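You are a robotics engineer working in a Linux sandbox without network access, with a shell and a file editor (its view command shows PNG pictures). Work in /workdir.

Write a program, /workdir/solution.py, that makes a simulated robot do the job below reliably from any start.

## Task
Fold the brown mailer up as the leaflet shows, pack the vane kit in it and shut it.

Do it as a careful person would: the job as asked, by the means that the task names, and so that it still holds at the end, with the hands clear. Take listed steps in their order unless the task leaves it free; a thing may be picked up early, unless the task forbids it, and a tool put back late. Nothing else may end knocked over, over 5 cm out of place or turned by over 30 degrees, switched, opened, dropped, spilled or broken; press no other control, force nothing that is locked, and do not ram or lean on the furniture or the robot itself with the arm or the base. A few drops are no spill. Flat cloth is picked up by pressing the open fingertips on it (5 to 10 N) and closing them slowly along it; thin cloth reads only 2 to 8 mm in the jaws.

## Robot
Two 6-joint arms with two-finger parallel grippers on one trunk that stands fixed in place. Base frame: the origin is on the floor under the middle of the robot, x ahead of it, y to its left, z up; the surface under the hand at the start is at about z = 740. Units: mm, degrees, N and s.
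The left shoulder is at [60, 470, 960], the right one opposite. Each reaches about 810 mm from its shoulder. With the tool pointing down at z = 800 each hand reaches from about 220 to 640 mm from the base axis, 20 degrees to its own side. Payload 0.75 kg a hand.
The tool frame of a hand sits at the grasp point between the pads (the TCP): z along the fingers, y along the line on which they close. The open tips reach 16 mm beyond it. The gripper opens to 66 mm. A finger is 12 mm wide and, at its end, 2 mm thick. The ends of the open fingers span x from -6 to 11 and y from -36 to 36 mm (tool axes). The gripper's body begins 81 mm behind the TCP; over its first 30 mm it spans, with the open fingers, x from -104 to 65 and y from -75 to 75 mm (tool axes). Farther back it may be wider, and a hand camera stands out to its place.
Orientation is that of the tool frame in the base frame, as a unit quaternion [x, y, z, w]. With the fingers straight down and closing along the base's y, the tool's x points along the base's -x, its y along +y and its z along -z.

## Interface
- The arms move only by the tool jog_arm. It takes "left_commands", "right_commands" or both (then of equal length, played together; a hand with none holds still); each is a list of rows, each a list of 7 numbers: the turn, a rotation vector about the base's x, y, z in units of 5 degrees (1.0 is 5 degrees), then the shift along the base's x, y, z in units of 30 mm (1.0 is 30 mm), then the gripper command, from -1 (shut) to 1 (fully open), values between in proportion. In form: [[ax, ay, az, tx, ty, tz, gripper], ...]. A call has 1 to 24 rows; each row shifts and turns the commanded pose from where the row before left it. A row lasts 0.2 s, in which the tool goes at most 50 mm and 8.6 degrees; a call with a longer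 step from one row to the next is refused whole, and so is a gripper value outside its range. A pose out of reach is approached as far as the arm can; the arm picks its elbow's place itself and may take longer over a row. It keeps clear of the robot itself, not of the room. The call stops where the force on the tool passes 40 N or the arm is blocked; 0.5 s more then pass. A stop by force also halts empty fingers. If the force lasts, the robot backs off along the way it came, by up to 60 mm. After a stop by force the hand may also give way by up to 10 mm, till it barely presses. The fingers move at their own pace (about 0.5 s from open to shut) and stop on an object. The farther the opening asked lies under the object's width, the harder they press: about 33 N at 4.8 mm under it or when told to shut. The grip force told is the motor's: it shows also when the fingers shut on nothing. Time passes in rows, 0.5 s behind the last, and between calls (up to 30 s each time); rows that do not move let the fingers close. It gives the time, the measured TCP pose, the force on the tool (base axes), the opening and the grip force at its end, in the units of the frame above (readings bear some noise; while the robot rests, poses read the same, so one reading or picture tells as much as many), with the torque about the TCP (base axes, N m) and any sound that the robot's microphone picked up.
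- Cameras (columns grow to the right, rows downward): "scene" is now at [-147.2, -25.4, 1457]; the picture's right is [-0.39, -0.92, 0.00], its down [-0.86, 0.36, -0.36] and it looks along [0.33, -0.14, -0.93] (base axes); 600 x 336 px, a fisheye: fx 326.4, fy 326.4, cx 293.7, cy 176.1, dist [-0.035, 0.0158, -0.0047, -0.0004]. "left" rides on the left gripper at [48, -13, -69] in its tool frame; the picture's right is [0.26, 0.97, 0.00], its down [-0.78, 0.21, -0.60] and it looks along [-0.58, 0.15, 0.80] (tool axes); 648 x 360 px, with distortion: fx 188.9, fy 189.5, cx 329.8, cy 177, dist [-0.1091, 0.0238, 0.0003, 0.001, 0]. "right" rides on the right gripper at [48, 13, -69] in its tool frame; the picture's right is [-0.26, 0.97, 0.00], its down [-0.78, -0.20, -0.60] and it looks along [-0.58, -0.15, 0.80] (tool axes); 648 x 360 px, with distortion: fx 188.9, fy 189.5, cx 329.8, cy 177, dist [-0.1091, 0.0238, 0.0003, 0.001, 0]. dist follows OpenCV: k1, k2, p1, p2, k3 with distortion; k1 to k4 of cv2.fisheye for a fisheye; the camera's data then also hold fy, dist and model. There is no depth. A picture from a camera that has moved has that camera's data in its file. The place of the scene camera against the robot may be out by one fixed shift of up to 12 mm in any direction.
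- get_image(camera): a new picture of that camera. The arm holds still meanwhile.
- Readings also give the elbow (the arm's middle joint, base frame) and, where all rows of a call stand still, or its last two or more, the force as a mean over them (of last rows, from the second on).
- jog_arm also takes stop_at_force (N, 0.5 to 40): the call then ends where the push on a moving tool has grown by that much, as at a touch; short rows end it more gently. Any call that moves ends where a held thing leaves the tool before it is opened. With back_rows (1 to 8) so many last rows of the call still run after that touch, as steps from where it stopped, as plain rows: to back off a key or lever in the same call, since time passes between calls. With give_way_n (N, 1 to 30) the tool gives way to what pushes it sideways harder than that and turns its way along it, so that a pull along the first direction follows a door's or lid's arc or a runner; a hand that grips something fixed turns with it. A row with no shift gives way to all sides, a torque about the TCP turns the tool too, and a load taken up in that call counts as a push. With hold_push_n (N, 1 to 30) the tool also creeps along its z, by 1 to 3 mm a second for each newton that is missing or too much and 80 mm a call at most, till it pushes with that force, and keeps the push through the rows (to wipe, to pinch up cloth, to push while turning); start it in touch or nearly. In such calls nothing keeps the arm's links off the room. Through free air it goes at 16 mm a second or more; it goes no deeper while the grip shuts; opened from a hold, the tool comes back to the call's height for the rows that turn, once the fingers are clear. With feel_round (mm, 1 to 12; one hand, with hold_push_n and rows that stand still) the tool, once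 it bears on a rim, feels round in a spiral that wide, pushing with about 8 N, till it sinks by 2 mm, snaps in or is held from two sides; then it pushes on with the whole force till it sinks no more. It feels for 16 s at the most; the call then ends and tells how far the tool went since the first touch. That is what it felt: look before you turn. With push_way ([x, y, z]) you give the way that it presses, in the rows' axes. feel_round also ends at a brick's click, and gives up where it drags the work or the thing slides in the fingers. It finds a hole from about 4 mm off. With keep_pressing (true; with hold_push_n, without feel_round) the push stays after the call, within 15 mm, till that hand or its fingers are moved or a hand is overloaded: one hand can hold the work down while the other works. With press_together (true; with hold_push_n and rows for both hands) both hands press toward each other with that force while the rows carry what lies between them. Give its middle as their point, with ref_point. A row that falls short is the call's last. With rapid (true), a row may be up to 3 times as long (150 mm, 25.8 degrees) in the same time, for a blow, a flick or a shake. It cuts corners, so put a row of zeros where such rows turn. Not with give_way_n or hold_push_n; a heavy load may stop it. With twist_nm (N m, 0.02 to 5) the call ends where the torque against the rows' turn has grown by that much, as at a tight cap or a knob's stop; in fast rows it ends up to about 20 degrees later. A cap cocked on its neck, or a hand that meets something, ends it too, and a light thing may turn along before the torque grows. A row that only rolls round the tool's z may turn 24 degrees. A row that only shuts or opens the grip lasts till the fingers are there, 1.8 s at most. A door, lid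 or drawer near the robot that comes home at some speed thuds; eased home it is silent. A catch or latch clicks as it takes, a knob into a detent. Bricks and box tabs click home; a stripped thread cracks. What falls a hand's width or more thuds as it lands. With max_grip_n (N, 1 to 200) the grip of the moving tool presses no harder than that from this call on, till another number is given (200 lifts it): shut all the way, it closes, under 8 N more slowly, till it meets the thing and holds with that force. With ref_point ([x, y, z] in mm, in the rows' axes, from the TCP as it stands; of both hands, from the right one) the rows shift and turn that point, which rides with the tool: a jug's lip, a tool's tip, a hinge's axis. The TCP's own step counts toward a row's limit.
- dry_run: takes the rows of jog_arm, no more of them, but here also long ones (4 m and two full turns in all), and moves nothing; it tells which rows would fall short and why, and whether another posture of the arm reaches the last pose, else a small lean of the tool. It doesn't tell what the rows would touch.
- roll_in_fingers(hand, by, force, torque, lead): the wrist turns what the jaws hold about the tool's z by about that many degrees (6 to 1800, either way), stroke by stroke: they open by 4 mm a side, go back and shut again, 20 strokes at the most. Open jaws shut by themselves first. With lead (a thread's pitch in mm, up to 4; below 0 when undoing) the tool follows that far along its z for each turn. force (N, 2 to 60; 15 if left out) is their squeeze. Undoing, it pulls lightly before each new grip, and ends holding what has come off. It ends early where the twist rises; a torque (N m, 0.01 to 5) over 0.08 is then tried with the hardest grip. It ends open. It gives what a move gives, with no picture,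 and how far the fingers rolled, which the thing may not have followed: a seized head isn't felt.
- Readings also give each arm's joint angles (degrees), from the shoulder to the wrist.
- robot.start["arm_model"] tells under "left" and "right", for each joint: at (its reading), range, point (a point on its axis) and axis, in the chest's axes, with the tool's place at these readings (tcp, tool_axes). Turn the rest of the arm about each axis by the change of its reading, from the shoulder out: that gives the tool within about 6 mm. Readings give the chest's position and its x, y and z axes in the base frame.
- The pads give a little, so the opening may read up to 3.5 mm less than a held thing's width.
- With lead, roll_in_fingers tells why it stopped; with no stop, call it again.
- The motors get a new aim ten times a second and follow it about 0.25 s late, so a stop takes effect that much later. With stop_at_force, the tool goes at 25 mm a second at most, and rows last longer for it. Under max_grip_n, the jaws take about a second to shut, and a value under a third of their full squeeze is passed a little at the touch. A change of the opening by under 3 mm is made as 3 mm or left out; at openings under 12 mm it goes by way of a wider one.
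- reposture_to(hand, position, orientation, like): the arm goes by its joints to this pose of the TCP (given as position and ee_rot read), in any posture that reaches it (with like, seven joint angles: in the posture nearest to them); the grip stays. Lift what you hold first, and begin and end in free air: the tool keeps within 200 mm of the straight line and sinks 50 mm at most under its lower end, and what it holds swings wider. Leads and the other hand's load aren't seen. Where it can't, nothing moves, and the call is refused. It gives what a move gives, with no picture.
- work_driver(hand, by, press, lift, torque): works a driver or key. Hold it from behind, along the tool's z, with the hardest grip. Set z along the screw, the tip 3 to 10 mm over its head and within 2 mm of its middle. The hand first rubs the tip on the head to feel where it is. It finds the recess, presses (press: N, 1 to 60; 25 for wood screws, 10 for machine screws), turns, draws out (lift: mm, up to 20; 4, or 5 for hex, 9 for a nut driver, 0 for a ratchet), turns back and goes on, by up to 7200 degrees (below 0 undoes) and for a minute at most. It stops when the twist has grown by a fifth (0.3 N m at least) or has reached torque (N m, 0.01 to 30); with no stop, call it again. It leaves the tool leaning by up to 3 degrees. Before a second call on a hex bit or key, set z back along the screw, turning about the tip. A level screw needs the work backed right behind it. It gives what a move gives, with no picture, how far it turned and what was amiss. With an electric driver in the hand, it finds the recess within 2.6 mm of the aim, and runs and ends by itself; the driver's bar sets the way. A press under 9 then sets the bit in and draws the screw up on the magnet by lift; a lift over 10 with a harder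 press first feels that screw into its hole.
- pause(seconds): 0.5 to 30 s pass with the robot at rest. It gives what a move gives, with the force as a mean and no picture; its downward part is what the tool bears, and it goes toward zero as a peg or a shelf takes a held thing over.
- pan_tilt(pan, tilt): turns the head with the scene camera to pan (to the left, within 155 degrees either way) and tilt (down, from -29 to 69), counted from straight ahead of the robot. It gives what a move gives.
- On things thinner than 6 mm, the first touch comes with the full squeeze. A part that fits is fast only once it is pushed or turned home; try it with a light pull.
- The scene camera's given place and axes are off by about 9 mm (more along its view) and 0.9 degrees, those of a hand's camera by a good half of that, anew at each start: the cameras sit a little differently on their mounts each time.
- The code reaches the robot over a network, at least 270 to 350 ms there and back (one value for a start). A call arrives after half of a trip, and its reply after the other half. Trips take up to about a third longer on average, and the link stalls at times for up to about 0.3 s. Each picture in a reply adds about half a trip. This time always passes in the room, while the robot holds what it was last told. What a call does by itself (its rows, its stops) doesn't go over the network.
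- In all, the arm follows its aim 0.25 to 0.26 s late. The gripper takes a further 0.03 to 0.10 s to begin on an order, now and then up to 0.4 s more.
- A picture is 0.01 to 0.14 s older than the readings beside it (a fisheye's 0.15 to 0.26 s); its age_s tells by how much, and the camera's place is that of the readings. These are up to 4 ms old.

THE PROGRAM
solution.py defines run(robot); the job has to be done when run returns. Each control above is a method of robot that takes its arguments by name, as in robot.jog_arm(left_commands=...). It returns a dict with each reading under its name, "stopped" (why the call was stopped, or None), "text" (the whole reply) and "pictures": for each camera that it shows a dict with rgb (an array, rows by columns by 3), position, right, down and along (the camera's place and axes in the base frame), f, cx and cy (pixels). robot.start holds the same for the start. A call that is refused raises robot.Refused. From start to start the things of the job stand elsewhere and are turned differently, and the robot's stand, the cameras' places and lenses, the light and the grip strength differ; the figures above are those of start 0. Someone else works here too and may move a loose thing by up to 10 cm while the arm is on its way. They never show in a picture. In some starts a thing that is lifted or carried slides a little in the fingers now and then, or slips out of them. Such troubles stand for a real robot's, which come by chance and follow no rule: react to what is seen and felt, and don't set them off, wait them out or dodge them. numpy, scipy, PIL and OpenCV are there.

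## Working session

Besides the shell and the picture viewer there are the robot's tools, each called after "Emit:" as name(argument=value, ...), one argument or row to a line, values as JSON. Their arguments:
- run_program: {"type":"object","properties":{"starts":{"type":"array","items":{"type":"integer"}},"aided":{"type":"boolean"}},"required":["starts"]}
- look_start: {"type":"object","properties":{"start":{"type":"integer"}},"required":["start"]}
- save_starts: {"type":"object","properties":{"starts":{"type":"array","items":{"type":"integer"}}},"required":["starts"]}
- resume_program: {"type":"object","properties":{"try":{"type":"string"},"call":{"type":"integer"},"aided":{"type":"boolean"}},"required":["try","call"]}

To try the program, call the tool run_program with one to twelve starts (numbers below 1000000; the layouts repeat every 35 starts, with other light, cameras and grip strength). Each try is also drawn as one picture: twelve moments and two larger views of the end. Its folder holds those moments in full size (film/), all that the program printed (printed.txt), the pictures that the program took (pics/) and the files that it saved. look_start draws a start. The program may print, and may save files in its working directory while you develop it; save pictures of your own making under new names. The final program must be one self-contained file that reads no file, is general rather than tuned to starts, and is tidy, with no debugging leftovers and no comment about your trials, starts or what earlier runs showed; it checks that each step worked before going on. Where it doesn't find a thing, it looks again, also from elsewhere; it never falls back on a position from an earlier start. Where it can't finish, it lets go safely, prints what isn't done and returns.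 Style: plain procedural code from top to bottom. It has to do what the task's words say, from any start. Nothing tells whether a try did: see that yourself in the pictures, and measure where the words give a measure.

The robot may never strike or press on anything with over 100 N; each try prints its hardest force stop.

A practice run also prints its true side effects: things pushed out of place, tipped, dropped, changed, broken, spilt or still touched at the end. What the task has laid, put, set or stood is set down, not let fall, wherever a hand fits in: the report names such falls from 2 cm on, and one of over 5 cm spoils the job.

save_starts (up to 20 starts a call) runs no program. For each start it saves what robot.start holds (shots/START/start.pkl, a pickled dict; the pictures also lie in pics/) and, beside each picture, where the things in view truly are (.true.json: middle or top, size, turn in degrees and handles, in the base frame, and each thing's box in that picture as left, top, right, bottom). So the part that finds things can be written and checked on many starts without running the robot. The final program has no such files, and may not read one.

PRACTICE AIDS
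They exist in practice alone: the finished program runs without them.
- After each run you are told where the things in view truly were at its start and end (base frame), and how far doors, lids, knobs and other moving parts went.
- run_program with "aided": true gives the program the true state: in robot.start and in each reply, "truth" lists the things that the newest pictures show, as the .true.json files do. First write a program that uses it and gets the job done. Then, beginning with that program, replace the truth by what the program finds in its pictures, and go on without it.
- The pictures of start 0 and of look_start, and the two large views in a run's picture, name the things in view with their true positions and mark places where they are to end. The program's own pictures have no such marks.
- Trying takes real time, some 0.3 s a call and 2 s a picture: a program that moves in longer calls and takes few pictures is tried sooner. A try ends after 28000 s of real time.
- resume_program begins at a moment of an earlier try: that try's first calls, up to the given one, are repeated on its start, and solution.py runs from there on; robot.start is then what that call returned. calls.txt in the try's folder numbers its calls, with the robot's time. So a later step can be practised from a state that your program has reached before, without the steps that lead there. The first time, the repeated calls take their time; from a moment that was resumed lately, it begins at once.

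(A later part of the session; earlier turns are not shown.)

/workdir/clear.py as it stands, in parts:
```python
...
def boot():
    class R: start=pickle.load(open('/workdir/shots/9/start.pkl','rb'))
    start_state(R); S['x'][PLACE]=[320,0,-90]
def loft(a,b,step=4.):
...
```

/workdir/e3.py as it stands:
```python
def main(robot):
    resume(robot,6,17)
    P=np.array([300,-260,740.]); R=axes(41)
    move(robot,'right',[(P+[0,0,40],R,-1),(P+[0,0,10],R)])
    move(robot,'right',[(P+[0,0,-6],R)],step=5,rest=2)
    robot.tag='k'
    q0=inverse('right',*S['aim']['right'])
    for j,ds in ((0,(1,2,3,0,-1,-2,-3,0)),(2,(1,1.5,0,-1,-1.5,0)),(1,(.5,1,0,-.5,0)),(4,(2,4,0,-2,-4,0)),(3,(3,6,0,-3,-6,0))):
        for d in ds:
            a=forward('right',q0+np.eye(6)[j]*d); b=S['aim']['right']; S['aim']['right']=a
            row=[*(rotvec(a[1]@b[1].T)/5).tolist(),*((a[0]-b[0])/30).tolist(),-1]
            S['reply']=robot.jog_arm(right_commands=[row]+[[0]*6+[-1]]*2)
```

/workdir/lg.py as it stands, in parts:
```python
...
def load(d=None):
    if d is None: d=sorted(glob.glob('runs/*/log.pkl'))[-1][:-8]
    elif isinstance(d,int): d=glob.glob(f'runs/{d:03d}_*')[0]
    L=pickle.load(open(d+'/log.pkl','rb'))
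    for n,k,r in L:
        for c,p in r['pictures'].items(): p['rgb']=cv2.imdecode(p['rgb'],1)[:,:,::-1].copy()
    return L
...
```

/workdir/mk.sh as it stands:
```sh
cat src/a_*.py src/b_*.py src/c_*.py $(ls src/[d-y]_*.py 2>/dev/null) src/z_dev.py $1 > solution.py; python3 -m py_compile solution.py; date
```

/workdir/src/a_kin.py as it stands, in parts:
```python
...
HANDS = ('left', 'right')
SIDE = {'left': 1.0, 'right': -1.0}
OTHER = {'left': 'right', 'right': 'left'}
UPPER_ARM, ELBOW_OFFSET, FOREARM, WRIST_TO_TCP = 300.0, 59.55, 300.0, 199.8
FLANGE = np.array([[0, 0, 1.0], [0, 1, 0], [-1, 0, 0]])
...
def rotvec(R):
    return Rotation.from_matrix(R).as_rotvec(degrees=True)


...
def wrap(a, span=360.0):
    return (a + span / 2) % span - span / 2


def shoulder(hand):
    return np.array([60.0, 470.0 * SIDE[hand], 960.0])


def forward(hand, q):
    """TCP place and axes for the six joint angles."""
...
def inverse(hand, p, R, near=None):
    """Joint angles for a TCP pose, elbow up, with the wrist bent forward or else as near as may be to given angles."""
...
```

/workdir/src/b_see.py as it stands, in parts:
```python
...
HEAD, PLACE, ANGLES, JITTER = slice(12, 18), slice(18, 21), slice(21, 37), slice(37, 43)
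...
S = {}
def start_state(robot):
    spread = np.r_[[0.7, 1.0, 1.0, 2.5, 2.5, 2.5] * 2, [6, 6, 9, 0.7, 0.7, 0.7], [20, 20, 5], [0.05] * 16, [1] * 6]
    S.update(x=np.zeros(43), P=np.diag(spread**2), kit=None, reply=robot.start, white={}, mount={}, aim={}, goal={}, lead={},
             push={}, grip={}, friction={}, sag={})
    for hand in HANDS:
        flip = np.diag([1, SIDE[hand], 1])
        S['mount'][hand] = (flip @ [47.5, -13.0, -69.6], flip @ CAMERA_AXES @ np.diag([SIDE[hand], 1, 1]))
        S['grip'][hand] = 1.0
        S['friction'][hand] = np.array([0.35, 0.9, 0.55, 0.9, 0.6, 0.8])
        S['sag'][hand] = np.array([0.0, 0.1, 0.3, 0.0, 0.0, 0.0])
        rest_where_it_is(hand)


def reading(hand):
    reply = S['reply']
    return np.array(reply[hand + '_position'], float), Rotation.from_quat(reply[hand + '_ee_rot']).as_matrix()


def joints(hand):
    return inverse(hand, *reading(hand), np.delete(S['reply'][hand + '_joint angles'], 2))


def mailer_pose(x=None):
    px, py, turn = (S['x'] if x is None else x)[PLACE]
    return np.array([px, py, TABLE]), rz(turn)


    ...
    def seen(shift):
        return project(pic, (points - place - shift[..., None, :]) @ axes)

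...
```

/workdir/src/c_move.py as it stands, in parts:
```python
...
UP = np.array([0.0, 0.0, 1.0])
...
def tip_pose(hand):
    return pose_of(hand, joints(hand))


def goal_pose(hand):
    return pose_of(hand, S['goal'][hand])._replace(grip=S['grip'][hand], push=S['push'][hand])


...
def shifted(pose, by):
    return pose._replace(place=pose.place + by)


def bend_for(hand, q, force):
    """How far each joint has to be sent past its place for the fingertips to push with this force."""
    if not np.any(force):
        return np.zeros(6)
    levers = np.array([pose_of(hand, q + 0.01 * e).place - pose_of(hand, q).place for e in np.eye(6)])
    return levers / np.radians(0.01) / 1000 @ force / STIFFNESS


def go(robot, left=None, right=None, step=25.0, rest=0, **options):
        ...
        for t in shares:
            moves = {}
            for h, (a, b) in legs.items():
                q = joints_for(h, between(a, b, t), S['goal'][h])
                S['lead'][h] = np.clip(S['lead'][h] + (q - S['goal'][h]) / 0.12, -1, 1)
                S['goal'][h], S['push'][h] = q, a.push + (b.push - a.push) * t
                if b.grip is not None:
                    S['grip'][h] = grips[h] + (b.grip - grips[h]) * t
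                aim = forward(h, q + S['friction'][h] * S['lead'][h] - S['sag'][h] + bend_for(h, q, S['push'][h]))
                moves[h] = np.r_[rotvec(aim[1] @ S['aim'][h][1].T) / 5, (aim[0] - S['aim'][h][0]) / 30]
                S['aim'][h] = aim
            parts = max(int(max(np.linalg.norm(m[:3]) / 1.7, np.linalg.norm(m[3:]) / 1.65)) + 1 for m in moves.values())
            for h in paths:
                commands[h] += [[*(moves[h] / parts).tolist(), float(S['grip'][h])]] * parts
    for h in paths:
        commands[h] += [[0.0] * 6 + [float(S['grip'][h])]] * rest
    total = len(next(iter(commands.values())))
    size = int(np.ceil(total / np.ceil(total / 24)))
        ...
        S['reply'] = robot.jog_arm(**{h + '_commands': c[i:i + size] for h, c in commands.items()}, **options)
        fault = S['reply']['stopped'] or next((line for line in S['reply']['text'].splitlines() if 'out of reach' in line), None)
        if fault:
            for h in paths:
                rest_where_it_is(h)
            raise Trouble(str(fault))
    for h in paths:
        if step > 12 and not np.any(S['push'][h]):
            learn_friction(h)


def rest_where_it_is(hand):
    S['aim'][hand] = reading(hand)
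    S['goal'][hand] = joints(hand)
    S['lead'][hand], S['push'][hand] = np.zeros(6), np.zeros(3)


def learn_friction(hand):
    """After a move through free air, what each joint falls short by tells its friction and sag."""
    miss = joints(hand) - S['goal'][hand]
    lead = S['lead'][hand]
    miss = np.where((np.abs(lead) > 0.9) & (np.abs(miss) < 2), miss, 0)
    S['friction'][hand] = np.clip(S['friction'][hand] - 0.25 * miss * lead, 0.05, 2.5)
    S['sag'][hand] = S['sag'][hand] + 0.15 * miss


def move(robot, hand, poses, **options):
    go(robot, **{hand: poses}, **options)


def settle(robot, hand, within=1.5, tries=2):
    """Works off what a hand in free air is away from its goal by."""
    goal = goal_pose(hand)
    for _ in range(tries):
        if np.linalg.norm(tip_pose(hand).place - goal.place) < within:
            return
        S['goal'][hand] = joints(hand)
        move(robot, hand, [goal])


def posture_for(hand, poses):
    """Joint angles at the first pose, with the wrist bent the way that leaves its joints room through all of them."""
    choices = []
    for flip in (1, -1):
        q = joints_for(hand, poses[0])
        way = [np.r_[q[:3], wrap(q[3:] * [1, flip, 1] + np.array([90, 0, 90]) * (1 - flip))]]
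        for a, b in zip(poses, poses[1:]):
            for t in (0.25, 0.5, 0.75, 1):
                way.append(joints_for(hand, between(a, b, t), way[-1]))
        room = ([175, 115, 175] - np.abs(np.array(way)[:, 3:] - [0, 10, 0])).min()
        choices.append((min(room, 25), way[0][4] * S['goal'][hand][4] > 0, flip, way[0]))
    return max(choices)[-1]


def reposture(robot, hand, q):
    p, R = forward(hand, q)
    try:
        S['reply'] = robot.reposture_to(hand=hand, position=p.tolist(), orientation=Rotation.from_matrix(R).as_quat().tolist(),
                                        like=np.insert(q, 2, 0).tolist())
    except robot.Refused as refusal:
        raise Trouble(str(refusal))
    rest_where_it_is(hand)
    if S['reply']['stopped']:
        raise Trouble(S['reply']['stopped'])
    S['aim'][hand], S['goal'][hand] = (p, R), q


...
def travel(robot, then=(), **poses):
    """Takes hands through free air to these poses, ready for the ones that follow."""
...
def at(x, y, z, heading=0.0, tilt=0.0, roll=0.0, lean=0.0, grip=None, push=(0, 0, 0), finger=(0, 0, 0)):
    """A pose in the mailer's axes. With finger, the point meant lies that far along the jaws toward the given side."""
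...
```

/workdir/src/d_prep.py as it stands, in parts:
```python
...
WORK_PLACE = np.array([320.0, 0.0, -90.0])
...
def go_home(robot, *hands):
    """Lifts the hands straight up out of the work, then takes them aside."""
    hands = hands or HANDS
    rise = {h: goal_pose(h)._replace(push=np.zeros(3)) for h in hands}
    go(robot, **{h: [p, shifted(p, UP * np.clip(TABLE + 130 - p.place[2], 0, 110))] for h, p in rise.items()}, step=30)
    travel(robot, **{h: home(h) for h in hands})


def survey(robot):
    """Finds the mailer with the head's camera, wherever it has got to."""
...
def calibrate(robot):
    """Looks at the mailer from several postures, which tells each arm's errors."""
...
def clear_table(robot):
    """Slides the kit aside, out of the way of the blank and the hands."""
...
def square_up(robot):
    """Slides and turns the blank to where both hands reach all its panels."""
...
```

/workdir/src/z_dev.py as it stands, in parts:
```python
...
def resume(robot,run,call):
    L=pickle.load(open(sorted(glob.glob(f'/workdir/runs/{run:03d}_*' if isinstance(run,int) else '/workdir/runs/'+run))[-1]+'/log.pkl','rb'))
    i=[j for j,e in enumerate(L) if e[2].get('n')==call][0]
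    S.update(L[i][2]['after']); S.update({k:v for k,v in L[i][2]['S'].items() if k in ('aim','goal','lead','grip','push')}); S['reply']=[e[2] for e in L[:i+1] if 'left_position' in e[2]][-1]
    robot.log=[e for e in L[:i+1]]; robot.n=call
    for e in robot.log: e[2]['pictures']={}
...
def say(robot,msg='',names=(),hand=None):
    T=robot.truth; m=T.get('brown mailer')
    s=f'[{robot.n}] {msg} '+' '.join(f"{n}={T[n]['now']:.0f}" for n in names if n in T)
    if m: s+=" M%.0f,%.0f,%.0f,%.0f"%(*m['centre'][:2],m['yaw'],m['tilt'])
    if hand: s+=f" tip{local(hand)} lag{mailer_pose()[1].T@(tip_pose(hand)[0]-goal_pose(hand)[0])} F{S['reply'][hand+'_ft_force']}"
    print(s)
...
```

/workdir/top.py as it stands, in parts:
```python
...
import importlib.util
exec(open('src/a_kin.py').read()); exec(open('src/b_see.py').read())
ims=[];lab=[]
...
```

Emit:
resume_program(
  try="015_start9",
  call=59,
  aided=true,
)

```text
start 9: the program ran to its end; ended at 233 s after 65 calls; force stops 0; side effects: none; picture: runs/025_start9/film.png
truly, at the start (base frame, mm): brown mailer middle [349.0, 27.0, 741.0], turned -67.0 degrees; vane kit middle [481.0, -197.0, 753.0], turned -141.0 degrees; brown mailer inside top [352.0, 29.0, 743.0], turned -67.0 degrees; brown mailer right front ear middle [319.0, -102.0, 741.0], turned to -0.0 degrees (shut 90.0, open 0.0); brown mailer left outer wall middle [304.0, 133.0, 741.0], turned to -0.0 degrees (shut 90.0, open 0.0); brown mailer left wall top middle [292.0, 160.0, 741.0], turned to 0.0 degrees (shut 90.0, open 0.0); brown mailer left back ear middle [378.0, 156.0, 741.0], turned to 0.0 degrees (shut 90.0, open 0.0); brown mailer left inner wall middle [281.0, 187.0, 741.0], turned to 0.0 degrees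 (shut 90.0, open 0.0); brown mailer right wall top middle [405.0, -106.0, 741.0], turned to 0.0 degrees (shut 90.0, open 0.0); brown mailer right inner wall middle [416.0, -133.0, 741.0], turned to 0.0 degrees (shut 90.0, open 0.0); brown mailer right outer wall middle [393.0, -79.0, 741.0], turned to -0.0 degrees (shut 90.0, open 0.0); brown mailer left front ear middle [235.0, 96.0, 741.0], turned to -0.0 degrees (shut 90.0, open 0.0); brown mailer back wall middle [422.0, 58.0, 741.0], turned to -0.0 degrees (shut 90.0, open 0.0); brown mailer front wall middle [276.0, -4.0, 741.0], turned to 0.0 degrees (shut 90.0, open 0.0); brown mailer left lid wing middle [456.0, 177.0, 741.0], turned to 0.0 degrees (shut 90.0, open 0.0); brown mailer right back ear middle [462.0, -42.0, 741.0], turned to 0.0 degrees (shut 90.0, open 0.0)
truly, at the end (base frame, mm): brown mailer middle [370.0, -24.0, 742.0], turned -79.0 degrees; vane kit middle [479.0, -334.0, 753.0], turned -155.0 degrees; brown mailer inside top [374.0, -23.0, 743.0], turned -79.0 degrees; brown mailer right inner wall middle [405.0, -194.0, 742.0], turned to 0.1 degrees (shut 90.0, open 0.0); brown mailer right wall top middle [399.0, -166.0, 742.0], turned to 0.0 degrees (shut 90.0, open 0.0); brown mailer right front ear middle [315.0, -145.0, 742.0], turned to -0.0 degrees (shut 90.0, open 0.0); brown mailer left inner wall middle [336.0, 147.0, 742.0], turned to 0.1 degrees (shut 90.0, open 0.0); brown mailer right outer wall middle [393.0, -136.0, 742.0], turned to 0.0 degrees (shut 90.0, open 0.0); brown mailer left wall top middle [341.0, 118.0, 742.0], turned to -0.1 degrees (shut 90.0, open 0.0); brown mailer right back ear middle [467.0, -114.0, 746.0], turned to -0.0 degrees (shut 90.0, open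 0.0); brown mailer left outer wall middle [347.0, 89.0, 742.0], turned to 0.4 degrees (shut 90.0, open 0.0); brown mailer left back ear middle [424.0, 97.0, 746.0], turned to 0.2 degrees (shut 90.0, open 0.0); brown mailer left front ear middle [273.0, 67.0, 742.0], turned to 0.5 degrees (shut 90.0, open 0.0); brown mailer left lid wing middle [504.0, 102.0, 759.0], turned to 0.1 degrees (shut 90.0, open 0.0); brown mailer front wall middle [293.0, -39.0, 742.0], turned to 0.0 degrees (shut 90.0, open 0.0); brown mailer right lid wing middle [542.0, -87.0, 759.0], turned to 0.4 degrees (shut 90.0, open 0.0)
truly, parts that move: brown mailer right front ear turns from 90 (shut) to 0 (open) degrees: -0 at the start, -0 to 0.2 on the way, -0 at the end; brown mailer left outer wall turns from 90 (shut) to 0 (open) degrees: -0 at the start, -0 to 1 on the way, 0.4 at the end; brown mailer left wall top turns from 90 (shut) to 0 (open) degrees: 0 at the start, -0.1 to 0 on the way, -0.1 at the end; brown mailer left back ear turns from 90 (shut) to 0 (open) degrees: 0 at the start, 0 to 0.2 on the way, 0.2 at the end; brown mailer left inner wall turns from 90 (shut) to 0 (open) degrees: 0 at the start, 0 to 0.1 on the way, 0.1 at the end; brown mailer right wall top turns from 90 (shut) to 0 (open) degrees: 0 at the start, -0.1 to 0 on the way, 0 at the end; brown mailer right inner wall turns from 90 (shut) to 0 (open) degrees: 0 at the start, 0 to 0.1 on the way, 0.1 at the end; brown mailer right outer wall turns from 90 (shut) to 0 (open) degrees: -0 at the start, -0 to 0.3 on the way, 0 at the end
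 M321,-7,-86,0 tip[ 80.4 169.9  12. ] lag[ 1.4 -1.3 -5.6] F[2.3, 1.7, -1.7]
[70] pushed  M321,-8,-86,0 tip[ 78.9 165.6   9.3] lag[-0.2  0.4 -0. ] F[13.1, 3.3, 0.8]
[71] lifted back=7 lid=-2 right wing=0 right back ear=0 M318,-9,-88,0 tip[ 75.5 100.  122.3] lag[-3.6 -4.  -4.6] F[5.0, 3.3, -1.2]
[72] 88 back=7 lid=-2 right wing=0 right back ear=0 M318,-9,-88,0 tip[ 90.   16.3 119.9] lag[-0.  -7.6 -2.7] F[2.5, 2.0, -1.6]
[74] back back=7 lid=-2 right wing=0 right back ear=0 M318,-9,-88,0 tip[137.2 105.  159.7] lag[ 2.2 -5.4 -7.4] F[0.1, 0.3, -2.8]
[75] dragged back=8 lid=-2 right wing=0 right back ear=0 M371,-11,-87,0 tip[ 17.8 -23.6   8.4] lag[ 1.7 -0.6  4.1] F[-4.4, 6.2, 13.1]
[371.5  -8.9 -87.3] 7.969727408603063 -1.5318298063166789
[83] hold  M373,-13,-87,0 tip[ -0.1 -20.8   5.7] lag[ -5.1 -15.8   1.5] F[-1.8, 3.5, 19.7]
[88] ready  M373,-13,-87,0 tip[ 29.7 -83.5  15. ] lag[ 1.7 -4.7 -2. ] F[-2.4, -1.9, 1.6]
[90] pushed  M376,-13,-86,0 tip[ 32.5 -69.1   7.6] lag[ 4.5  3.7 -0. ] F[-8.6, -4.5, 3.1]
[91] lifted front=0 back=9 M379,-13,-85,0 tip[ 33.  -43.6  52. ] lag[5.  6.5 0.9] F[-0.8, 0.0, -2.5]
[92] 92 front=0 back=9 M379,-13,-85,0 tip[35.  -9.5 49. ] lag[ 7.   8.8 -0. ] F[-3.0, -1.9, 1.3]
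[93] back front=0 back=9 M379,-13,-85,0 tip[ 31.  -49.8  77.1] lag[  3.   -7.5 -12.3] F[1.6, -1.0, -7.6]
[378.3 -12.2 -85.7] 0.5882288038984317 8.509814129379732 -1.0488948125971302
0.8996282527881041
[102] round front=-0 right front ear=0 M379,-12,-85,0 tip[ 91.  -63.6  15.5] lag[-4.  -6.5 -0.2] F[-2.1, -2.6, 10.2]
[103] shut front=-0 right front ear=-0 M379,-12,-85,0 tip[ 91.2 -65.4  11.4] lag[-3.8 -8.3 -4.3] F[-2.2, -1.3, 2.4]
[104] bent 112 front=0 right front ear=-0 M379,-13,-84,0 tip[ 97.2 -57.4   8.5] lag[  2.2 -10.5  -6.7] F[-2.1, -1.8, 6.0]
[106] left front=0 right front ear=-0 M374,-14,-86,0 tip[142.9 -67.3  59.7] lag[  0.2 -10.2  -7.7] F[2.7, 3.0, -3.3]
[111] [374.7 -12.8 -86.2] 0.2 8.6 -1.0 front=0 back=9 lid=-1 M374,-14,-86,0
0.9186046511627907
[115] round back=9 right back ear=-0 M366,-19,-81,9 tip[94.4 52.6 16.1] lag[-0.6 -4.5  0.5] F[-3.2, -2.1, 6.7]
[116] shut back=9 right back ear=-0 M365,-19,-81,0 tip[94.7 52.4  9.9] lag[-0.3 -4.8 -5.7] F[-2.9, -1.1, 1.9]
[117] bent 112 back=9 right back ear=0 M362,-21,-83,0 tip[97.9 42.7  8.1] lag[ 2.9 -4.2 -7.1] F[4.0, 0.5, 3.2]
[119] left back=9 right back ear=-0 M370,-24,-79,0 tip[144.7  49.5  57.1] lag[  2.   -7.7 -10.3] F[3.2, 1.5, -2.3]
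[124] [370.7 -19.9 -79.1] 0.1 9.3 0.1 front=0 back=9 lid=0 M370,-24,-79,0
```

```bash
cd /workdir && cat > lagv.py <<'EOF'
import sys,pickle,glob
for f in ('a_kin','b_see','c_move'): exec(open(f'/workdir/src/{f}.py').read())
np.set_printoptions(precision=1,suppress=True,linewidth=200)
run,a,b,hand=sys.argv[1],int(sys.argv[2]),int(sys.argv[3]),sys.argv[4]
L=pickle.load(open(sorted(glob.glob(f'runs/{run}*'))[-1]+'/log.pkl','rb'))
for n,k,r in L:
    if a<=r.get('n',-1)<=b and 'left_position' in r and hand+'_commands' in k or (n=='reposture_to' and a<=r.get('n',-1)<=b):
        S.update(r['S']); S['reply']=r; o,M=mailer_pose()
        print(r['n'],len(k.get(hand+'_commands',[])),'goal',M.T@(goal_pose(hand).place-o),'lag',M.T@(tip_pose(hand).place-goal_pose(hand).place),'dq',joints(hand)-S['goal'][hand],'lead',S['lead'][hand],'F',M.T@r[hand+'_ft_force'],'q',S['goal'][hand].round())
print(S['friction'],S['sag'])
EOF
python3 lagv.py 025 76 84 left; python3 lagv.py 025 84 104 right
```

```text
76 7 goal [ 16.2 -23.   64.3] lag [-2.1 -2.6 -9.6] dq [ 0.2  1.2 -0.3 -0.9  0.7  0. ] lead [ 1. -1. -1.  1.  1. -1.] F [ 0.2 -0.6 -3.4] q [-54.  40.  80. -21.  42.  50.]
77 5 goal [ 16.2 -23.  130. ] lag [-0.3 -1.7 -9. ] dq [ 0.2  1.4 -0.8 -0.9  1.1  0.1] lead [ 1. -1. -1.  1.  1. -1.] F [-1.  -0.5 -2. ] q [-54.  34.  76. -17.  50.  46.]
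78 11 goal [-315.8  -29.   230. ] lag [-2.5  2.5  4.7] dq [ 0.6 -0.7 -0.2  0.   0.   0.1] lead [ 1. -1.  1.  1.  1. -1.] F [ 1.9  3.8 -0.1] q [-31.  -5. 110.   0.  77.   3.]
81 12 goal [ 5.  -5.  94.2] lag [ 0.4 -3.1 -4.9] dq [-0.1  0.7 -0.4 -0.5  0.7 -0.2] lead [-1.  1. -1. -1. -1.  1.] F [-4.1 -3.3  1. ] q [-52.  37.  81. -24.  43.  55.]
82 5 goal [ 5.  -5.  14.2] lag [-2.  -5.  -4.8] dq [-0.1  0.2  0.7 -1.1 -0.1  1. ] lead [-1.   1.   0.6 -1.  -1.   1. ] F [ 1.2 -0.4  1.1] q [-52.  45.  82. -30.  34.  63.]
83 4 goal [ 5.  -5.   4.2] lag [ -5.1 -15.8   1.5] dq [  -0.1   -0.6    0.3  179.2  -66.9 -179.7] lead [-1.   1.  -0.5 -1.  -1.   1. ] F [-3.6 -1.6 19.7] q [-52.  47.  82. -31.  33.  64.]
{'left': array([0.1, 0.9, 0.6, 0.1, 0.4, 0.1]), 'right': array([0.2, 0.6, 0.4, 0.2, 0.8, 0.1])} {'left': array([ 0.5,  0. ,  0.3, -1.2,  0.7,  1.5]), 'right': array([-0.4,  0.4, -0.2,  0.9,  0.9, -0.8])}
84 16 goal [ 28.  -78.7  77. ] lag [4.1 2.2 2. ] dq [-0.6 -0.5  0.3 -0.9  0.4  1. ] lead [ 1.  1. -1.  1. -1. -1.] F [ 8.4 -4.   3.3] q [ 56.  23. 114.  53.  18. -91.]
86 4 goal [ 28.  -78.7  17. ] lag [ 6.7 -2.1 -1.4] dq [-0.2 -0.5  0.6 -5.  -0.1  4.5] lead [ 0.4  1.   0.8  1.  -1.  -1. ] F [2.1 0.3 1.8] q [  56.   32.  115.   82.   14. -121.]
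87 2 goal [ 28.  -78.7  17. ] lag [ 3.1 -2.6 -1.8] dq [ 0.2 -0.2  0.  -5.3 -0.2  4.9] lead [ 1.   1.  -1.   1.  -0.6 -1. ] F [ 2.5 -0.6  2.2] q [  56.   32.  115.   82.   14. -121.]
88 2 goal [ 28.  -78.7  17. ] lag [ 1.7 -4.7 -2. ] dq [ 0.   0.  -0.2 -5.4  0.9  4.8] lead [-0.5  1.  -1.   1.   0.8 -1. ] F [ 1.8 -2.5  1.6] q [  56.   32.  115.   82.   14. -121.]
89 4 goal [ 28.  -78.7   7. ] lag [ 1.3 -3.9  0.6] dq [-0.2 -0.2 -0.  -4.4  1.1  4.4] lead [-0.5  1.  -1.   1.   0.4 -1. ] F [ 4.  -2.3  8.8] q [  56.   34.  115.   87.   14. -126.]
90 6 goal [ 28.  -72.7   7.6] lag [ 4.5  3.7 -0. ] dq [-1.1 -0.  -0.1 -2.9  1.   2.5] lead [-1.  1. -1. -1.  1.  1.] F [ 4.2 -8.8  3.1] q [  55.   34.  114.   84.   14. -124.]
91 12 goal [ 28.  -50.1  51.1] lag [5.  6.5 0.9] dq [-1.2 -0.  -0.3 -1.1  0.9  0.9] lead [-1. -1. -1. -1.  1.  1.] F [-0.  -0.8 -2.5] q [  53.   29.  111.   59.   18. -100.]
92 7 goal [ 28.  -18.3  49. ] lag [ 7.   8.8 -0. ] dq [-1.3  0.1 -0.4 -1.5  0.5  1.4] lead [-1.  1. -1. -1.  1.  1.] F [ 1.8 -3.1  1.3] q [ 49.  32. 105.  54.  21. -97.]
93 7 goal [ 28.  -42.3  89.4] lag [  3.   -7.5 -12.3] dq [ 0.1  1.3 -0.2 -1.2  1.6  1.4] lead [ 1. -1. -1. -1.  1.  1.] F [ 1.1  1.6 -7.6] q [ 52.  24. 109.  46.  22. -86.]
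95 5 goal [ 28.  -42.3 130. ] lag [ 0.  -5.4 -5.4] dq [ 0.2  0.7 -0.4 -0.4  1.4  0.2] lead [ 1. -1. -1. -1.  1.  1.] F [-0.2  0.2 -2.7] q [ 52.  20. 107.  37.  27. -76.]
96 14 goal [296.7 -53.5 230. ] lag [-0.8  1.7  2.1] dq [ 0.1 -0.3 -0.1 -0.1 -0.4  0.2] lead [-1. -1. -1. -1.  1.  1.] F [-0.4  1.2 -2.4] q [ 32.  -6. 112.  -3.  73.  -0.]
99 0 goal [293.4 -70.7 230. ] lag [-140.2    7.8 -131.7] dq [  5.8  15.3  26.  -79.5 -98.4  22.5] lead [-1. -1. -1. -1.  1.  1.] F [-0.2  0.2  0.6] q [ 32.  -6. 112.  -3.  73.  -0.]
100 2 goal [142.7 -73.  104.3] lag [-3.4 -6.3  0.6] dq [ 0.1  0.1 -0.1 -1.9 -1.6  1.3] lead [ 0.  0.  0.  0. -1. -0.] F [-1.   0.3  0.9] q [ 38.   9. 138. -83. -29.  23.]
102 9 goal [ 95.  -57.1  15.6] lag [-4.  -6.5 -0.2] dq [ 0.5  0.3  0.3 -0.2 -1.3  0.7] lead [ 1.   1.  -1.   1.  -0.7 -1. ] F [ 2.4 -2.3 10.2] q [ 44.  31. 128. -55. -32.  -3.]
103 5 goal [ 95.  -57.1  15.6] lag [-3.8 -8.3 -4.3] dq [ 0.6  0.8  0.  -0.9 -0.9  0.5] lead [ 1.   1.  -1.   1.  -0.7 -1. ] F [ 1.1 -2.3  2.4] q [ 44.  31. 128. -55. -32.  -3.]
104 11 goal [ 95.  -46.9  15.3] lag [  2.2 -10.5  -6.7] dq [ 0.5  0.6  0.6 -0.9 -0.3  0.9] lead [-1.  1. -1. -1. -1.  1.] F [ 1.6 -2.2  6. ] q [  34.   41.  105. -117.  -55.   75.]
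{'left': array([0.1, 1. , 0.6, 0.1, 0.3, 0.1]), 'right': array([0.1, 0.8, 0.4, 0.5, 0.2, 0.6])} {'left': array([ 0.5,  0.1,  0.2, -1.2,  0.8,  1.4]), 'right': array([-0.3,  0.5, -0.2,  0.5,  0.9, -0.4])}
```

```bash
cd /workdir && python3 - <<'EOF'
s=open('src/b_see.py').read()
s=s.replace("return inverse(hand, *reading(hand), np.delete(S['reply'][hand + '_joint angles'], 2))","return inverse(hand, *reading(hand), np.delete(S['reply'][hand + '_joint angles'], 2) * SENSE[hand])")
open('src/b_see.py','w').write(s)
s=open('src/a_kin.py').read()
s=s.replace("UPPER_ARM, ELBOW","SENSE = {'left': np.array([-1, 1, 1, -1, 1, -1]), 'right': np.ones(6)}\nUPPER_ARM, ELBOW",1)
open('src/a_kin.py','w').write(s)
s=open('src/c_move.py').read()
s=s.replace("like=np.insert(q, 2, 0)","like=np.insert(q * SENSE[hand], 2, 0)")
open('src/c_move.py','w').write(s)
EOF
cat > servo.py <<'EOF'
import sys,pickle,glob
for f in ('a_kin','b_see','c_move'): exec(open(f'/workdir/src/{f}.py').read())
import matplotlib; matplotlib.use('Agg'); import matplotlib.pyplot as plt
np.set_printoptions(precision=2,suppress=True,linewidth=200)
D={'left':[], 'right':[]}; seen=set()
for run in sys.argv[1:]:
  L=pickle.load(open(sorted(glob.glob(f'runs/{run}*'))[-1]+'/log.pkl','rb'))
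  for i,(n,k,r) in enumerate(L):
    if n!='jog_arm' or (r['time_s'],r['n']) in seen: continue
    seen.add((r['time_s'],r['n']))
    if i+1<len(L) and L[i+1][0]=='jog_arm' and len(L[i+1][1].get('left_commands',L[i+1][1].get('right_commands')))>11 and len(k.get('left_commands',k.get('right_commands')))>11: continue
    for h in HANDS:
        if h+'_commands' in k and not np.any(r['S']['push'][h]) and not r['stopped']:
            S.update(r['S']); S['reply']=r; q=joints(h); c=inverse(h,*S['aim'][h],q)
            if tip_pose(h).place[2]<752: continue
            p=forward(h,q)[0]; w=p-199.8*forward(h,q)[1][:,2]
            D[h].append(np.r_[q,wrap(q-c),S['lead'][h],np.hypot(*(w-shoulder(h))[:2]),np.linalg.norm(k[h+'_commands'][-2][3:6])*30])
fig,ax=plt.subplots(2,6,figsize=(20,7))
for a,h in zip(ax,HANDS):
    d=np.array(D[h])
    for j in range(6):
        a[j].scatter(d[:,18] if j<3 else d[:,4],d[:,6+j],c=d[:,12+j],cmap='coolwarm',s=8+d[:,19]); a[j].set_title(f'{h} {j+1}'); a[j].grid(); a[j].set_ylim(-3,3)
plt.tight_layout(); plt.savefig('v/m.png',dpi=75)
EOF
python3 servo.py 015_start9 018 019 021 022 023 025
```

```text
Traceback (most recent call last):
  File "/workdir/servo.py", line 3, in <module>
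    import matplotlib; matplotlib.use('Agg'); import matplotlib.pyplot as plt
    ^^^^^^^^^^^^^^^^^
ModuleNotFoundError: No module named 'matplotlib'
```

View /workdir/v/m.png

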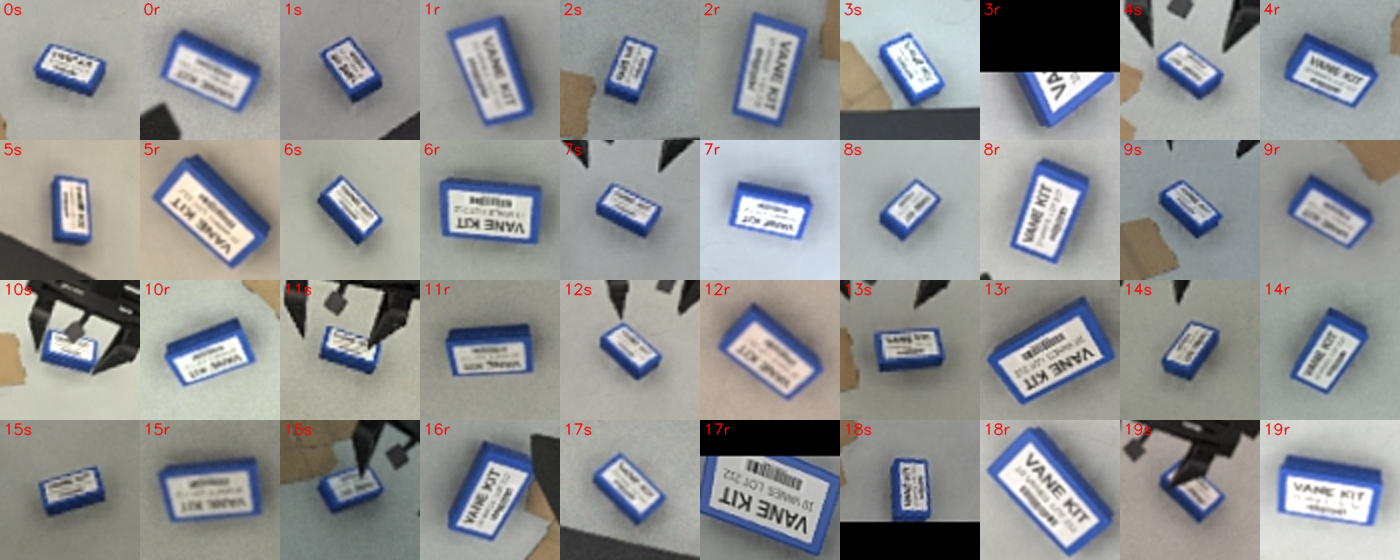

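```bash
cd /workdir && python3 - <<'EOF'
s=open('servo.py').read()
s=s.replace("import matplotlib; matplotlib.use('Agg'); import matplotlib.pyplot as plt\n","")
s=s[:s.index('fig,ax')]+'''
im=np.full((600,1500,3),255,np.uint8)
for a,h in enumerate(HANDS):
    d=np.array(D[h])
    for j in range(6):
        X=(d[:,18]-200)/400 if j<3 else np.abs(d[:,4])/100
        for g in range(-2,3): cv2.line(im,(j*250,a*300+150-g*55),(j*250+240,a*300+150-g*55),(200,200,200) if g else (0,0,0))
        cv2.putText(im,f'{h} {j+1}',(j*250,a*300+14),0,0.5,(0,0,0))
        for x,y,l,v in zip(X,d[:,6+j],d[:,12+j],d[:,19]):
            cv2.circle(im,(int(j*250+np.clip(x,0,1)*240),int(a*300+150-np.clip(y,-2.7,2.7)*55)),2 if v<6 else 4,(0,0,255) if l>.9 else (255,0,0) if l<-.9 else (0,180,0),-1 if v<6 else 1)
cv2.imwrite('v/m.png',im)
'''
open('servo.py','w').write(s)
EOF
python3 servo.py 015_start9 018 019 021 022 023 025
```

```text
(no output)
```

View /workdir/v/m.png

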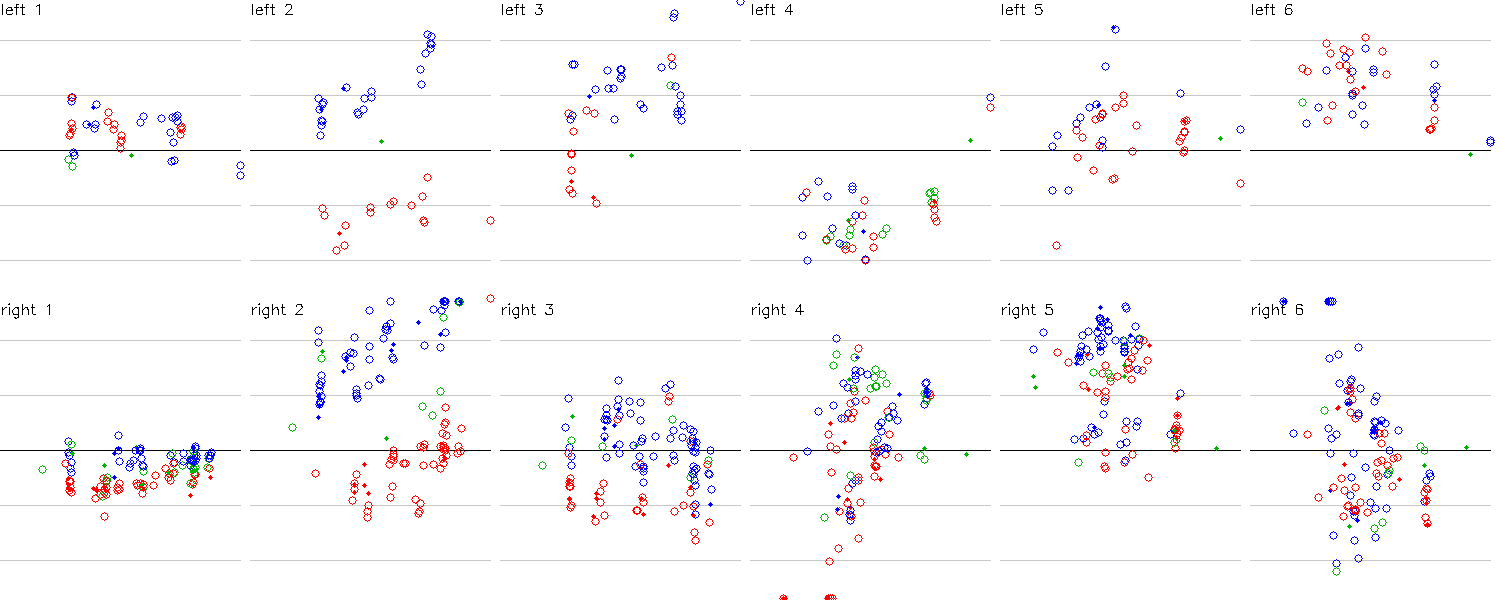

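```bash
cd /workdir && cat > servo2.py <<'EOF'
import sys,pickle,glob
for f in ('a_kin','b_see','c_move'): exec(open(f'/workdir/src/{f}.py').read())
np.set_printoptions(precision=2,suppress=True,linewidth=200)
L=pickle.load(open(sorted(glob.glob(f'runs/{sys.argv[1]}*'))[-1]+'/log.pkl','rb')); h=sys.argv[2]
for i,(n,k,r) in enumerate(L):
    if n=='reposture_to': print('REPOSTURE',k['hand'],np.array(r[h+'_position'])-k['position'],rotvec(Rotation.from_quat(r[h+'_ee_rot']).as_matrix()@Rotation.from_quat(k['orientation']).as_matrix().T),r['text'][-200:].replace('\n','|'))
    if n!='jog_arm' or h+'_commands' not in k or np.any(r['S']['push'][h]) or r['n']<int(sys.argv[3]): continue
    S.update(r['S']); S['reply']=r; q=joints(h); c=inverse(h,*S['aim'][h],q); p,R=reading(h)
    print(r['n'],'dp',(p-S['aim'][h][0]).round(1),'dR',rotvec(R@S['aim'][h][1].T).round(1),'dq',wrap(q-c).round(1),S['lead'][h].round().astype(int),q.round())
EOF
python3 servo2.py 025 right 55
```

```text
57 dp [ -4.3  -2.5 -15.4] dR [-0.6  2.  -0.1] dq [-0.2  1.7  0.6  0.9 -0.  -0.7] [-1 -1 -1 -1  1  1] [ 32.  19. 106.  33.  44.  -4.]
58 dp [ 3.5  1.8 -2.7] dR [ 0.5  1.3 -0.2] dq [-0.8  1.4 -1.   1.2  0.4 -0.9] [ 1 -1  1 -1  1  1] [ 32.  -6. 111.  -3.  73.   0.]
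64 dp [-1.6 -3.8 -0.9] dR [0.  1.9 0.1] dq [-0.6  0.3 -0.4  0.9  2.  -0.3] [ 1  1 -1  1 -1 -1] [ 36.  45.  73.  30.  48. -56.]
66 dp [-3.  -0.6  1.6] dR [0.1 1.4 0.8] dq [-0.3  0.1 -0.5  0.6  2.  -0.5] [-1  1  0  1 -1 -1] [ 35.  50.  74.  33.  42. -63.]
67 dp [ -3.8  -5.1 -14.8] dR [-0.5  2.5  0.5] dq [-0.6  1.9 -0.8  0.8  1.9 -0.8] [ 0 -1  1  1 -1 -1] [ 35.  50.  74.  34.  42. -63.]
68 dp [ -3.6  -6.6 -17.3] dR [-0.5  2.7  0.5] dq [-0.8  2.1 -0.7  1.3  1.8 -1.4] [ 1 -1  1 -1 -1  1] [ 35.  50.  74.  34.  42. -63.]
74 dp [ -3.1  -0.8 -18.1] dR [-0.6  3.1  0.8] dq [-0.3  2.7 -0.7  0.6  1.7 -0.4] [-1 -1  1 -1  1  1] [ 28.  27.  90.  42.  62. -86.]
75 dp [ 2.9  1.7 -2.7] dR [0.7 1.  0.2] dq [-0.7  1.1 -0.7  1.2  0.  -1.2] [ 1 -1  1 -1  1  1] [ 32.  -6. 111.  -3.  73.  -0.]
77 dp [ 1.9  1.5 -2.5] dR [0.5 1.1 0.1] dq [-0.6  1.  -0.6  1.1  0.2 -1. ] [ 1 -1  1 -1  1  1] [ 32.  -7. 111.  -3.  73.  -0.]
78 dp [ 0.9  1.2 -0.7] dR [0.6 0.9 0.1] dq [-0.5  0.6 -0.5  1.   0.4 -0.9] [ 1 -1  1 -1  1  1] [ 32.  -7. 112.  -3.  73.   0.]
84 dp [ 0.5 -7.4  1.6] dR [-0.3  1.8 -0.2] dq [-1.2 -0.7  0.6 -0.1  2.1  0.3] [ 1  1 -1  1 -1 -1] [ 55.  23. 114.  52.  18. -90.]
86 dp [ 0.5 -2.1  5.8] dR [0.2 1.1 0.5] dq [-0.9 -0.9  0.1 -4.6  1.8  4.2] [ 0  1  1  1 -1 -1] [  56.   31.  115.   77.   14. -117.]
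87 dp [-0.7 -4.6  2.9] dR [-0.4  1.1  0.3] dq [-0.7 -0.8  0.4 -4.9  1.3  4.6] [ 1  1 -1  1 -1 -1] [  56.   32.  115.   77.   14. -116.]
88 dp [-2.5 -2.7  2.5] dR [-0.5  0.8  0.8] dq [-0.3 -0.6  0.2 -5.   1.1  4.5] [ 0  1 -1  1  1 -1] [  56.   32.  115.   76.   15. -116.]
93 dp [ -4.2  -9.1 -23.7] dR [-2.5  3.2 -0. ] dq [-0.7  2.5  0.1 -0.   1.8  0.3] [ 1 -1 -1 -1  1  1] [ 52.  26. 108.  45.  24. -85.]
95 dp [ -2.2  -5.3 -17.1] dR [-1.8  2.3  0.5] dq [-0.6  1.9 -0.1  0.7  1.6 -0.9] [ 1 -1 -1 -1  1  1] [ 52.  20. 107.  36.  28. -76.]
96 dp [-1.9  1.3 -7.2] dR [-0.2  1.8  0.4] dq [-0.1  1.2  0.1  0.8  0.4 -0.8] [-1 -1 -1 -1  1  1] [ 32.  -6. 111.  -4.  73.   0.]
REPOSTURE right [ 3.  -1.  -0.4] [-0.23 -0.35 -0.59] .4, 0.0, 137.6, -83.0, -25.3, 22.5]|right_elbow: [145.1, -404.1, 1246.1]|chest position: [-0.0, -0.2, 959.9]|chest axes: [[1.0, 0.0, 0.0], [0.0, 1.0, 0.0], [0.0, 0.0, 1.0]]|head pan, tilt: [0.0, 50.1]
100 dp [ 1.7 -2.  -2.9] dR [-0.7  0.1  0.1] dq [-0.4  0.4 -0.3 -1.2  0.2  0.7] [ 0  0  0  0 -1  0] [ 38.   9. 138. -85. -31.  24.]
102 dp [ 0.8 -1.5  2.3] dR [ 0.3  0.4 -0.7] dq [-0.2 -0.4  0.4  0.3 -0.2  0.4] [ 1  1 -1  1 -1 -1] [ 45.  31. 129. -55. -33.  -3.]
103 dp [-3.1 -1.8 -2.9] dR [-0.5  0.5  0.2] dq [ 0.1  0.2  0.3 -0.5  0.1  0.5] [ 1  1 -1  1 -1 -1] [ 45.  32. 128. -56. -33.  -3.]
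105 dp [ -4.4  -4.5 -15. ] dR [-1.2  1.5  0.3] dq [-0.2  2.2 -0.2 -0.4 -0.3 -0.1] [ 1 -1  1  1  1 -1] [ 40.  33. 122. -89. -35.  35.]
106 dp [ -3.1  -1.9 -13.9] dR [-1.1  1.3 -0.2] dq [ 0.2  2.2 -0.1  0.6  0.4 -0.5] [-1 -1  1 -1 -1  1] [  34.   21.  129. -102.  -38.   44.]
107 dp [ -5.5  -4.  -16.5] dR [-1.2  1.8  0. ] dq [-0.   1.9  0.9  0.7  0.3 -1. ] [-1 -1 -1 -1 -1  1] [  33.   10.  127. -117.  -41.   62.]
REPOSTURE right [ -1.66  -0.65 -13.37] [-1.35  1.66  0.16] , -4.1, 0.0, 112.3, -3.7, 72.8, 0.0]|right_elbow: [91.9, -450.0, 1263.0]|chest position: [-0.0, -0.2, 959.9]|chest axes: [[1.0, 0.0, 0.0], [0.0, 1.0, 0.0], [0.0, 0.0, 1.0]]|head pan, tilt: [0.0, 50.1]
109 dp [ -2.9  -2.2 -13.2] dR [-1.5  2.4  0.2] dq [-0.1  1.8  0.6  0.   0.4 -0.3] [0 0 0 0 0 0] [ 32.  -5. 112.  -4.  73.  -0.]
REPOSTURE right [-3.1  -0.14 -5.32] [-0.35  0.31 -0.26] .3, 0.0, 84.2, -132.9, -66.4, 89.8]|right_elbow: [277.9, -378.0, 1154.0]|chest position: [-0.0, -0.2, 959.9]|chest axes: [[1.0, 0.0, 0.0], [0.0, 1.0, 0.0], [0.0, 0.0, 1.0]]|head pan, tilt: [0.0, 50.1]
113 dp [-2.9 -2.2 -9.3] dR [-0.6  1.  -0.2] dq [-0.1  0.8  0.6 -0.1  0.3  0.1] [ 0  0  0  0 -1  0] [  23.   39.   84. -134.  -71.   91.]
115 dp [-1.2 -2.6  1.4] dR [-0.2  0.6 -0.1] dq [-0.2 -0.3  0.4 -0.1 -0.5  0.4] [ 1  1 -1  1  1 -1] [  29.   50.   83. -127.  -62.   85.]
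116 dp [-3.1 -2.9 -4.4] dR [-0.4  0.9  0.3] dq [-0.1  0.5  0.2 -0.3 -0.5  0.1] [ 1  1 -1  1  1 -1] [  29.   51.   83. -127.  -61.   84.]
118 dp [-5.  -2.5 -6.9] dR [-0.8  0.4  0.2] dq [ 0.2  0.4  0.7 -0.3  0.4 -0.1] [-1  1 -1 -1 -1  1] [  31.   44.   95. -120.  -47.   69.]
119 dp [ -4.3  -2.5 -21. ] dR [-1.1  1.9  0.3] dq [-0.   2.7 -0.3 -0.   0.1 -0.4] [-1 -1  1 -1 -1  1] [  25.   36.  100. -126.  -53.   71.]
120 dp [ -5.6  -3.1 -22.9] dR [-1.3  2.3 -0.1] dq [ 0.   2.3  0.9  0.   0.5 -0.3] [-1 -1 -1 -1 -1  1] [  25.   27.   99. -131.  -57.   80.]
REPOSTURE right [  1.52   0.89 -10.13] [-1.25  0.99 -0.01] , -4.2, 0.0, 111.8, -3.9, 72.7, 0.3]|right_elbow: [91.9, -450.0, 1263.8]|chest position: [-0.0, -0.2, 959.9]|chest axes: [[1.0, 0.0, 0.0], [0.0, 1.0, 0.0], [0.0, 0.0, 1.0]]|head pan, tilt: [0.0, 50.1]
122 dp [ -0.5  -0.3 -10.2] dR [-1.2  1.6  0.2] dq [ 0.1  1.7  0.2 -0.2  0.1 -0. ] [0 0 0 0 0 0] [ 32.  -5. 112.  -4.  73.   0.]
```

```bash
cd /workdir && python3 - <<'EOF'
s=open('src/b_see.py').read()
s=s.replace("push={}, grip={}, friction={}, sag={})","push={}, grip={}, trail={}, sent={})")
s=s.replace("""        S['friction'][hand] = np.array([0.35, 0.9, 0.55, 0.9, 0.6, 0.8])
        S['sag'][hand] = np.array([0.0, 0.1, 0.3, 0.0, 0.0, 0.0])
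        rest_where_it_is(hand)
""","""        S['trail'][hand] = np.array([[0.25, 1.8, 0.6, 0.35, 0.35, 0.4], [-0.25, -0.4, -0.3, -0.35, -0.35, -0.4]])
        reposture(robot, hand, joints(hand))
""")
open('src/b_see.py','w').write(s)
s=open('src/c_move.py').read()
s=s.replace("""                aim = forward(h, q + S['friction'][h] * S['lead'][h] - S['sag'][h] + bend_for(h, q, S['push'][h]))
""","""                S['sent'][h] = q - (S['trail'][h] * turning(h)).sum(0) + bend_for(h, q, S['push'][h])
                aim = forward(h, S['sent'][h])
""")
s=s.replace("learn_friction(h)\n","learn_friction(h, 0.4)\n")
old=s[s.index("def rest_where_it_is"):s.index("def move(")]
new='''def rest_where_it_is(hand):
    S['aim'][hand] = reading(hand)
    S['goal'][hand] = S['sent'][hand] = joints(hand)
    S['lead'][hand], S['push'][hand] = np.zeros(6), np.zeros(3)


def turning(hand):
    """For each joint, how far it has last turned backward and forward, as shares of one."""
    return (1 + np.outer([-1, 1], S['lead'][hand])) / 2


def learn_friction(hand, gain):
    """After a move through free air, what each joint trails its command by tells its friction and sag."""
    news = np.clip(joints(hand) - S['sent'][hand] - S['trail'][hand], -1.2, 1.2)
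    S['trail'][hand] = S['trail'][hand] + gain * news * (turning(hand) > 0.95)


'''
s=s.replace(old,new)
old=s[s.index("def settle("):s.index("def posture_for")]
new='''def settle(robot, hand, within=1.2, tries=3):
    """Works off what a hand in free air is away from its goal by."""
    goal = goal_pose(hand)
    for _ in range(tries):
        if np.linalg.norm(tip_pose(hand).place - goal.place) < within:
            return
        learn_friction(hand, 1.0)
        S['goal'][hand] = joints(hand)
        move(robot, hand, [goal], step=5)


'''
s=s.replace(old,new)
s=s.replace("    S['aim'][hand], S['goal'][hand] = (p, R), q\n","    S['aim'][hand], S['goal'][hand], S['sent'][hand] = (p, R), q, q\n")
open('src/c_move.py','w').write(s)
s=open('src/z_dev.py').read()
s=s.replace("('aim','goal','lead','grip','push')","('aim','goal','lead','grip','push','sent')")
open('src/z_dev.py','w').write(s)
s=open('clear.py').read()
s=s.replace("    start_state(R);","    globals()['reposture']=lambda r,h,q: rest_where_it_is(h)\n    start_state(R);")
open('clear.py','w').write(s)
s=open('lagv.py').read()
s=s.replace("print(S['friction'],S['sag'])","print(S['trail'][hand])")
open('lagv.py','w').write(s)
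EOF
cat > e7.py <<'EOF'
def main(robot):
    start_state(robot); S['x'][PLACE]=WORK_PLACE
    go_home(robot); survey(robot); say(robot,f"found {S['x'][PLACE]}")
    calibrate(robot); say(robot,f"cal {S['x'][PLACE]}"); go_home(robot)
    clear_table(robot); say(robot,'kit '+str(robot.truth.get('vane kit',{}).get('centre')))
    square_up(robot)
    calibrate(robot); go_home(robot); survey(robot); say(robot,f"cal {S['x'][PLACE]} {S['x'][:12]} t={S['reply']['time_s']}")
    rng=np.random.default_rng(1)
    for i in range(8):
        hand=HANDS[i%2]; s=-SIDE[hand]
        p=at(s*rng.uniform(0,150),rng.uniform(-30,120),rng.uniform(30,60),heading=90+90*s,tilt=rng.uniform(25,45),roll=rng.choice([0,-90*s]),grip=1)
        travel(robot,then=[p],**{hand:shifted(p,60*UP)}); move(robot,hand,[p]); out=[]
        for k in range(4):
            out.append(tip_pose(hand).place-p.place); settle(robot,hand,0.5,1)
        print(hand,*out); go_home(robot,hand)
EOF
sh mk.sh e7.py
```

```text
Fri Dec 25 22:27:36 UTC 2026
```

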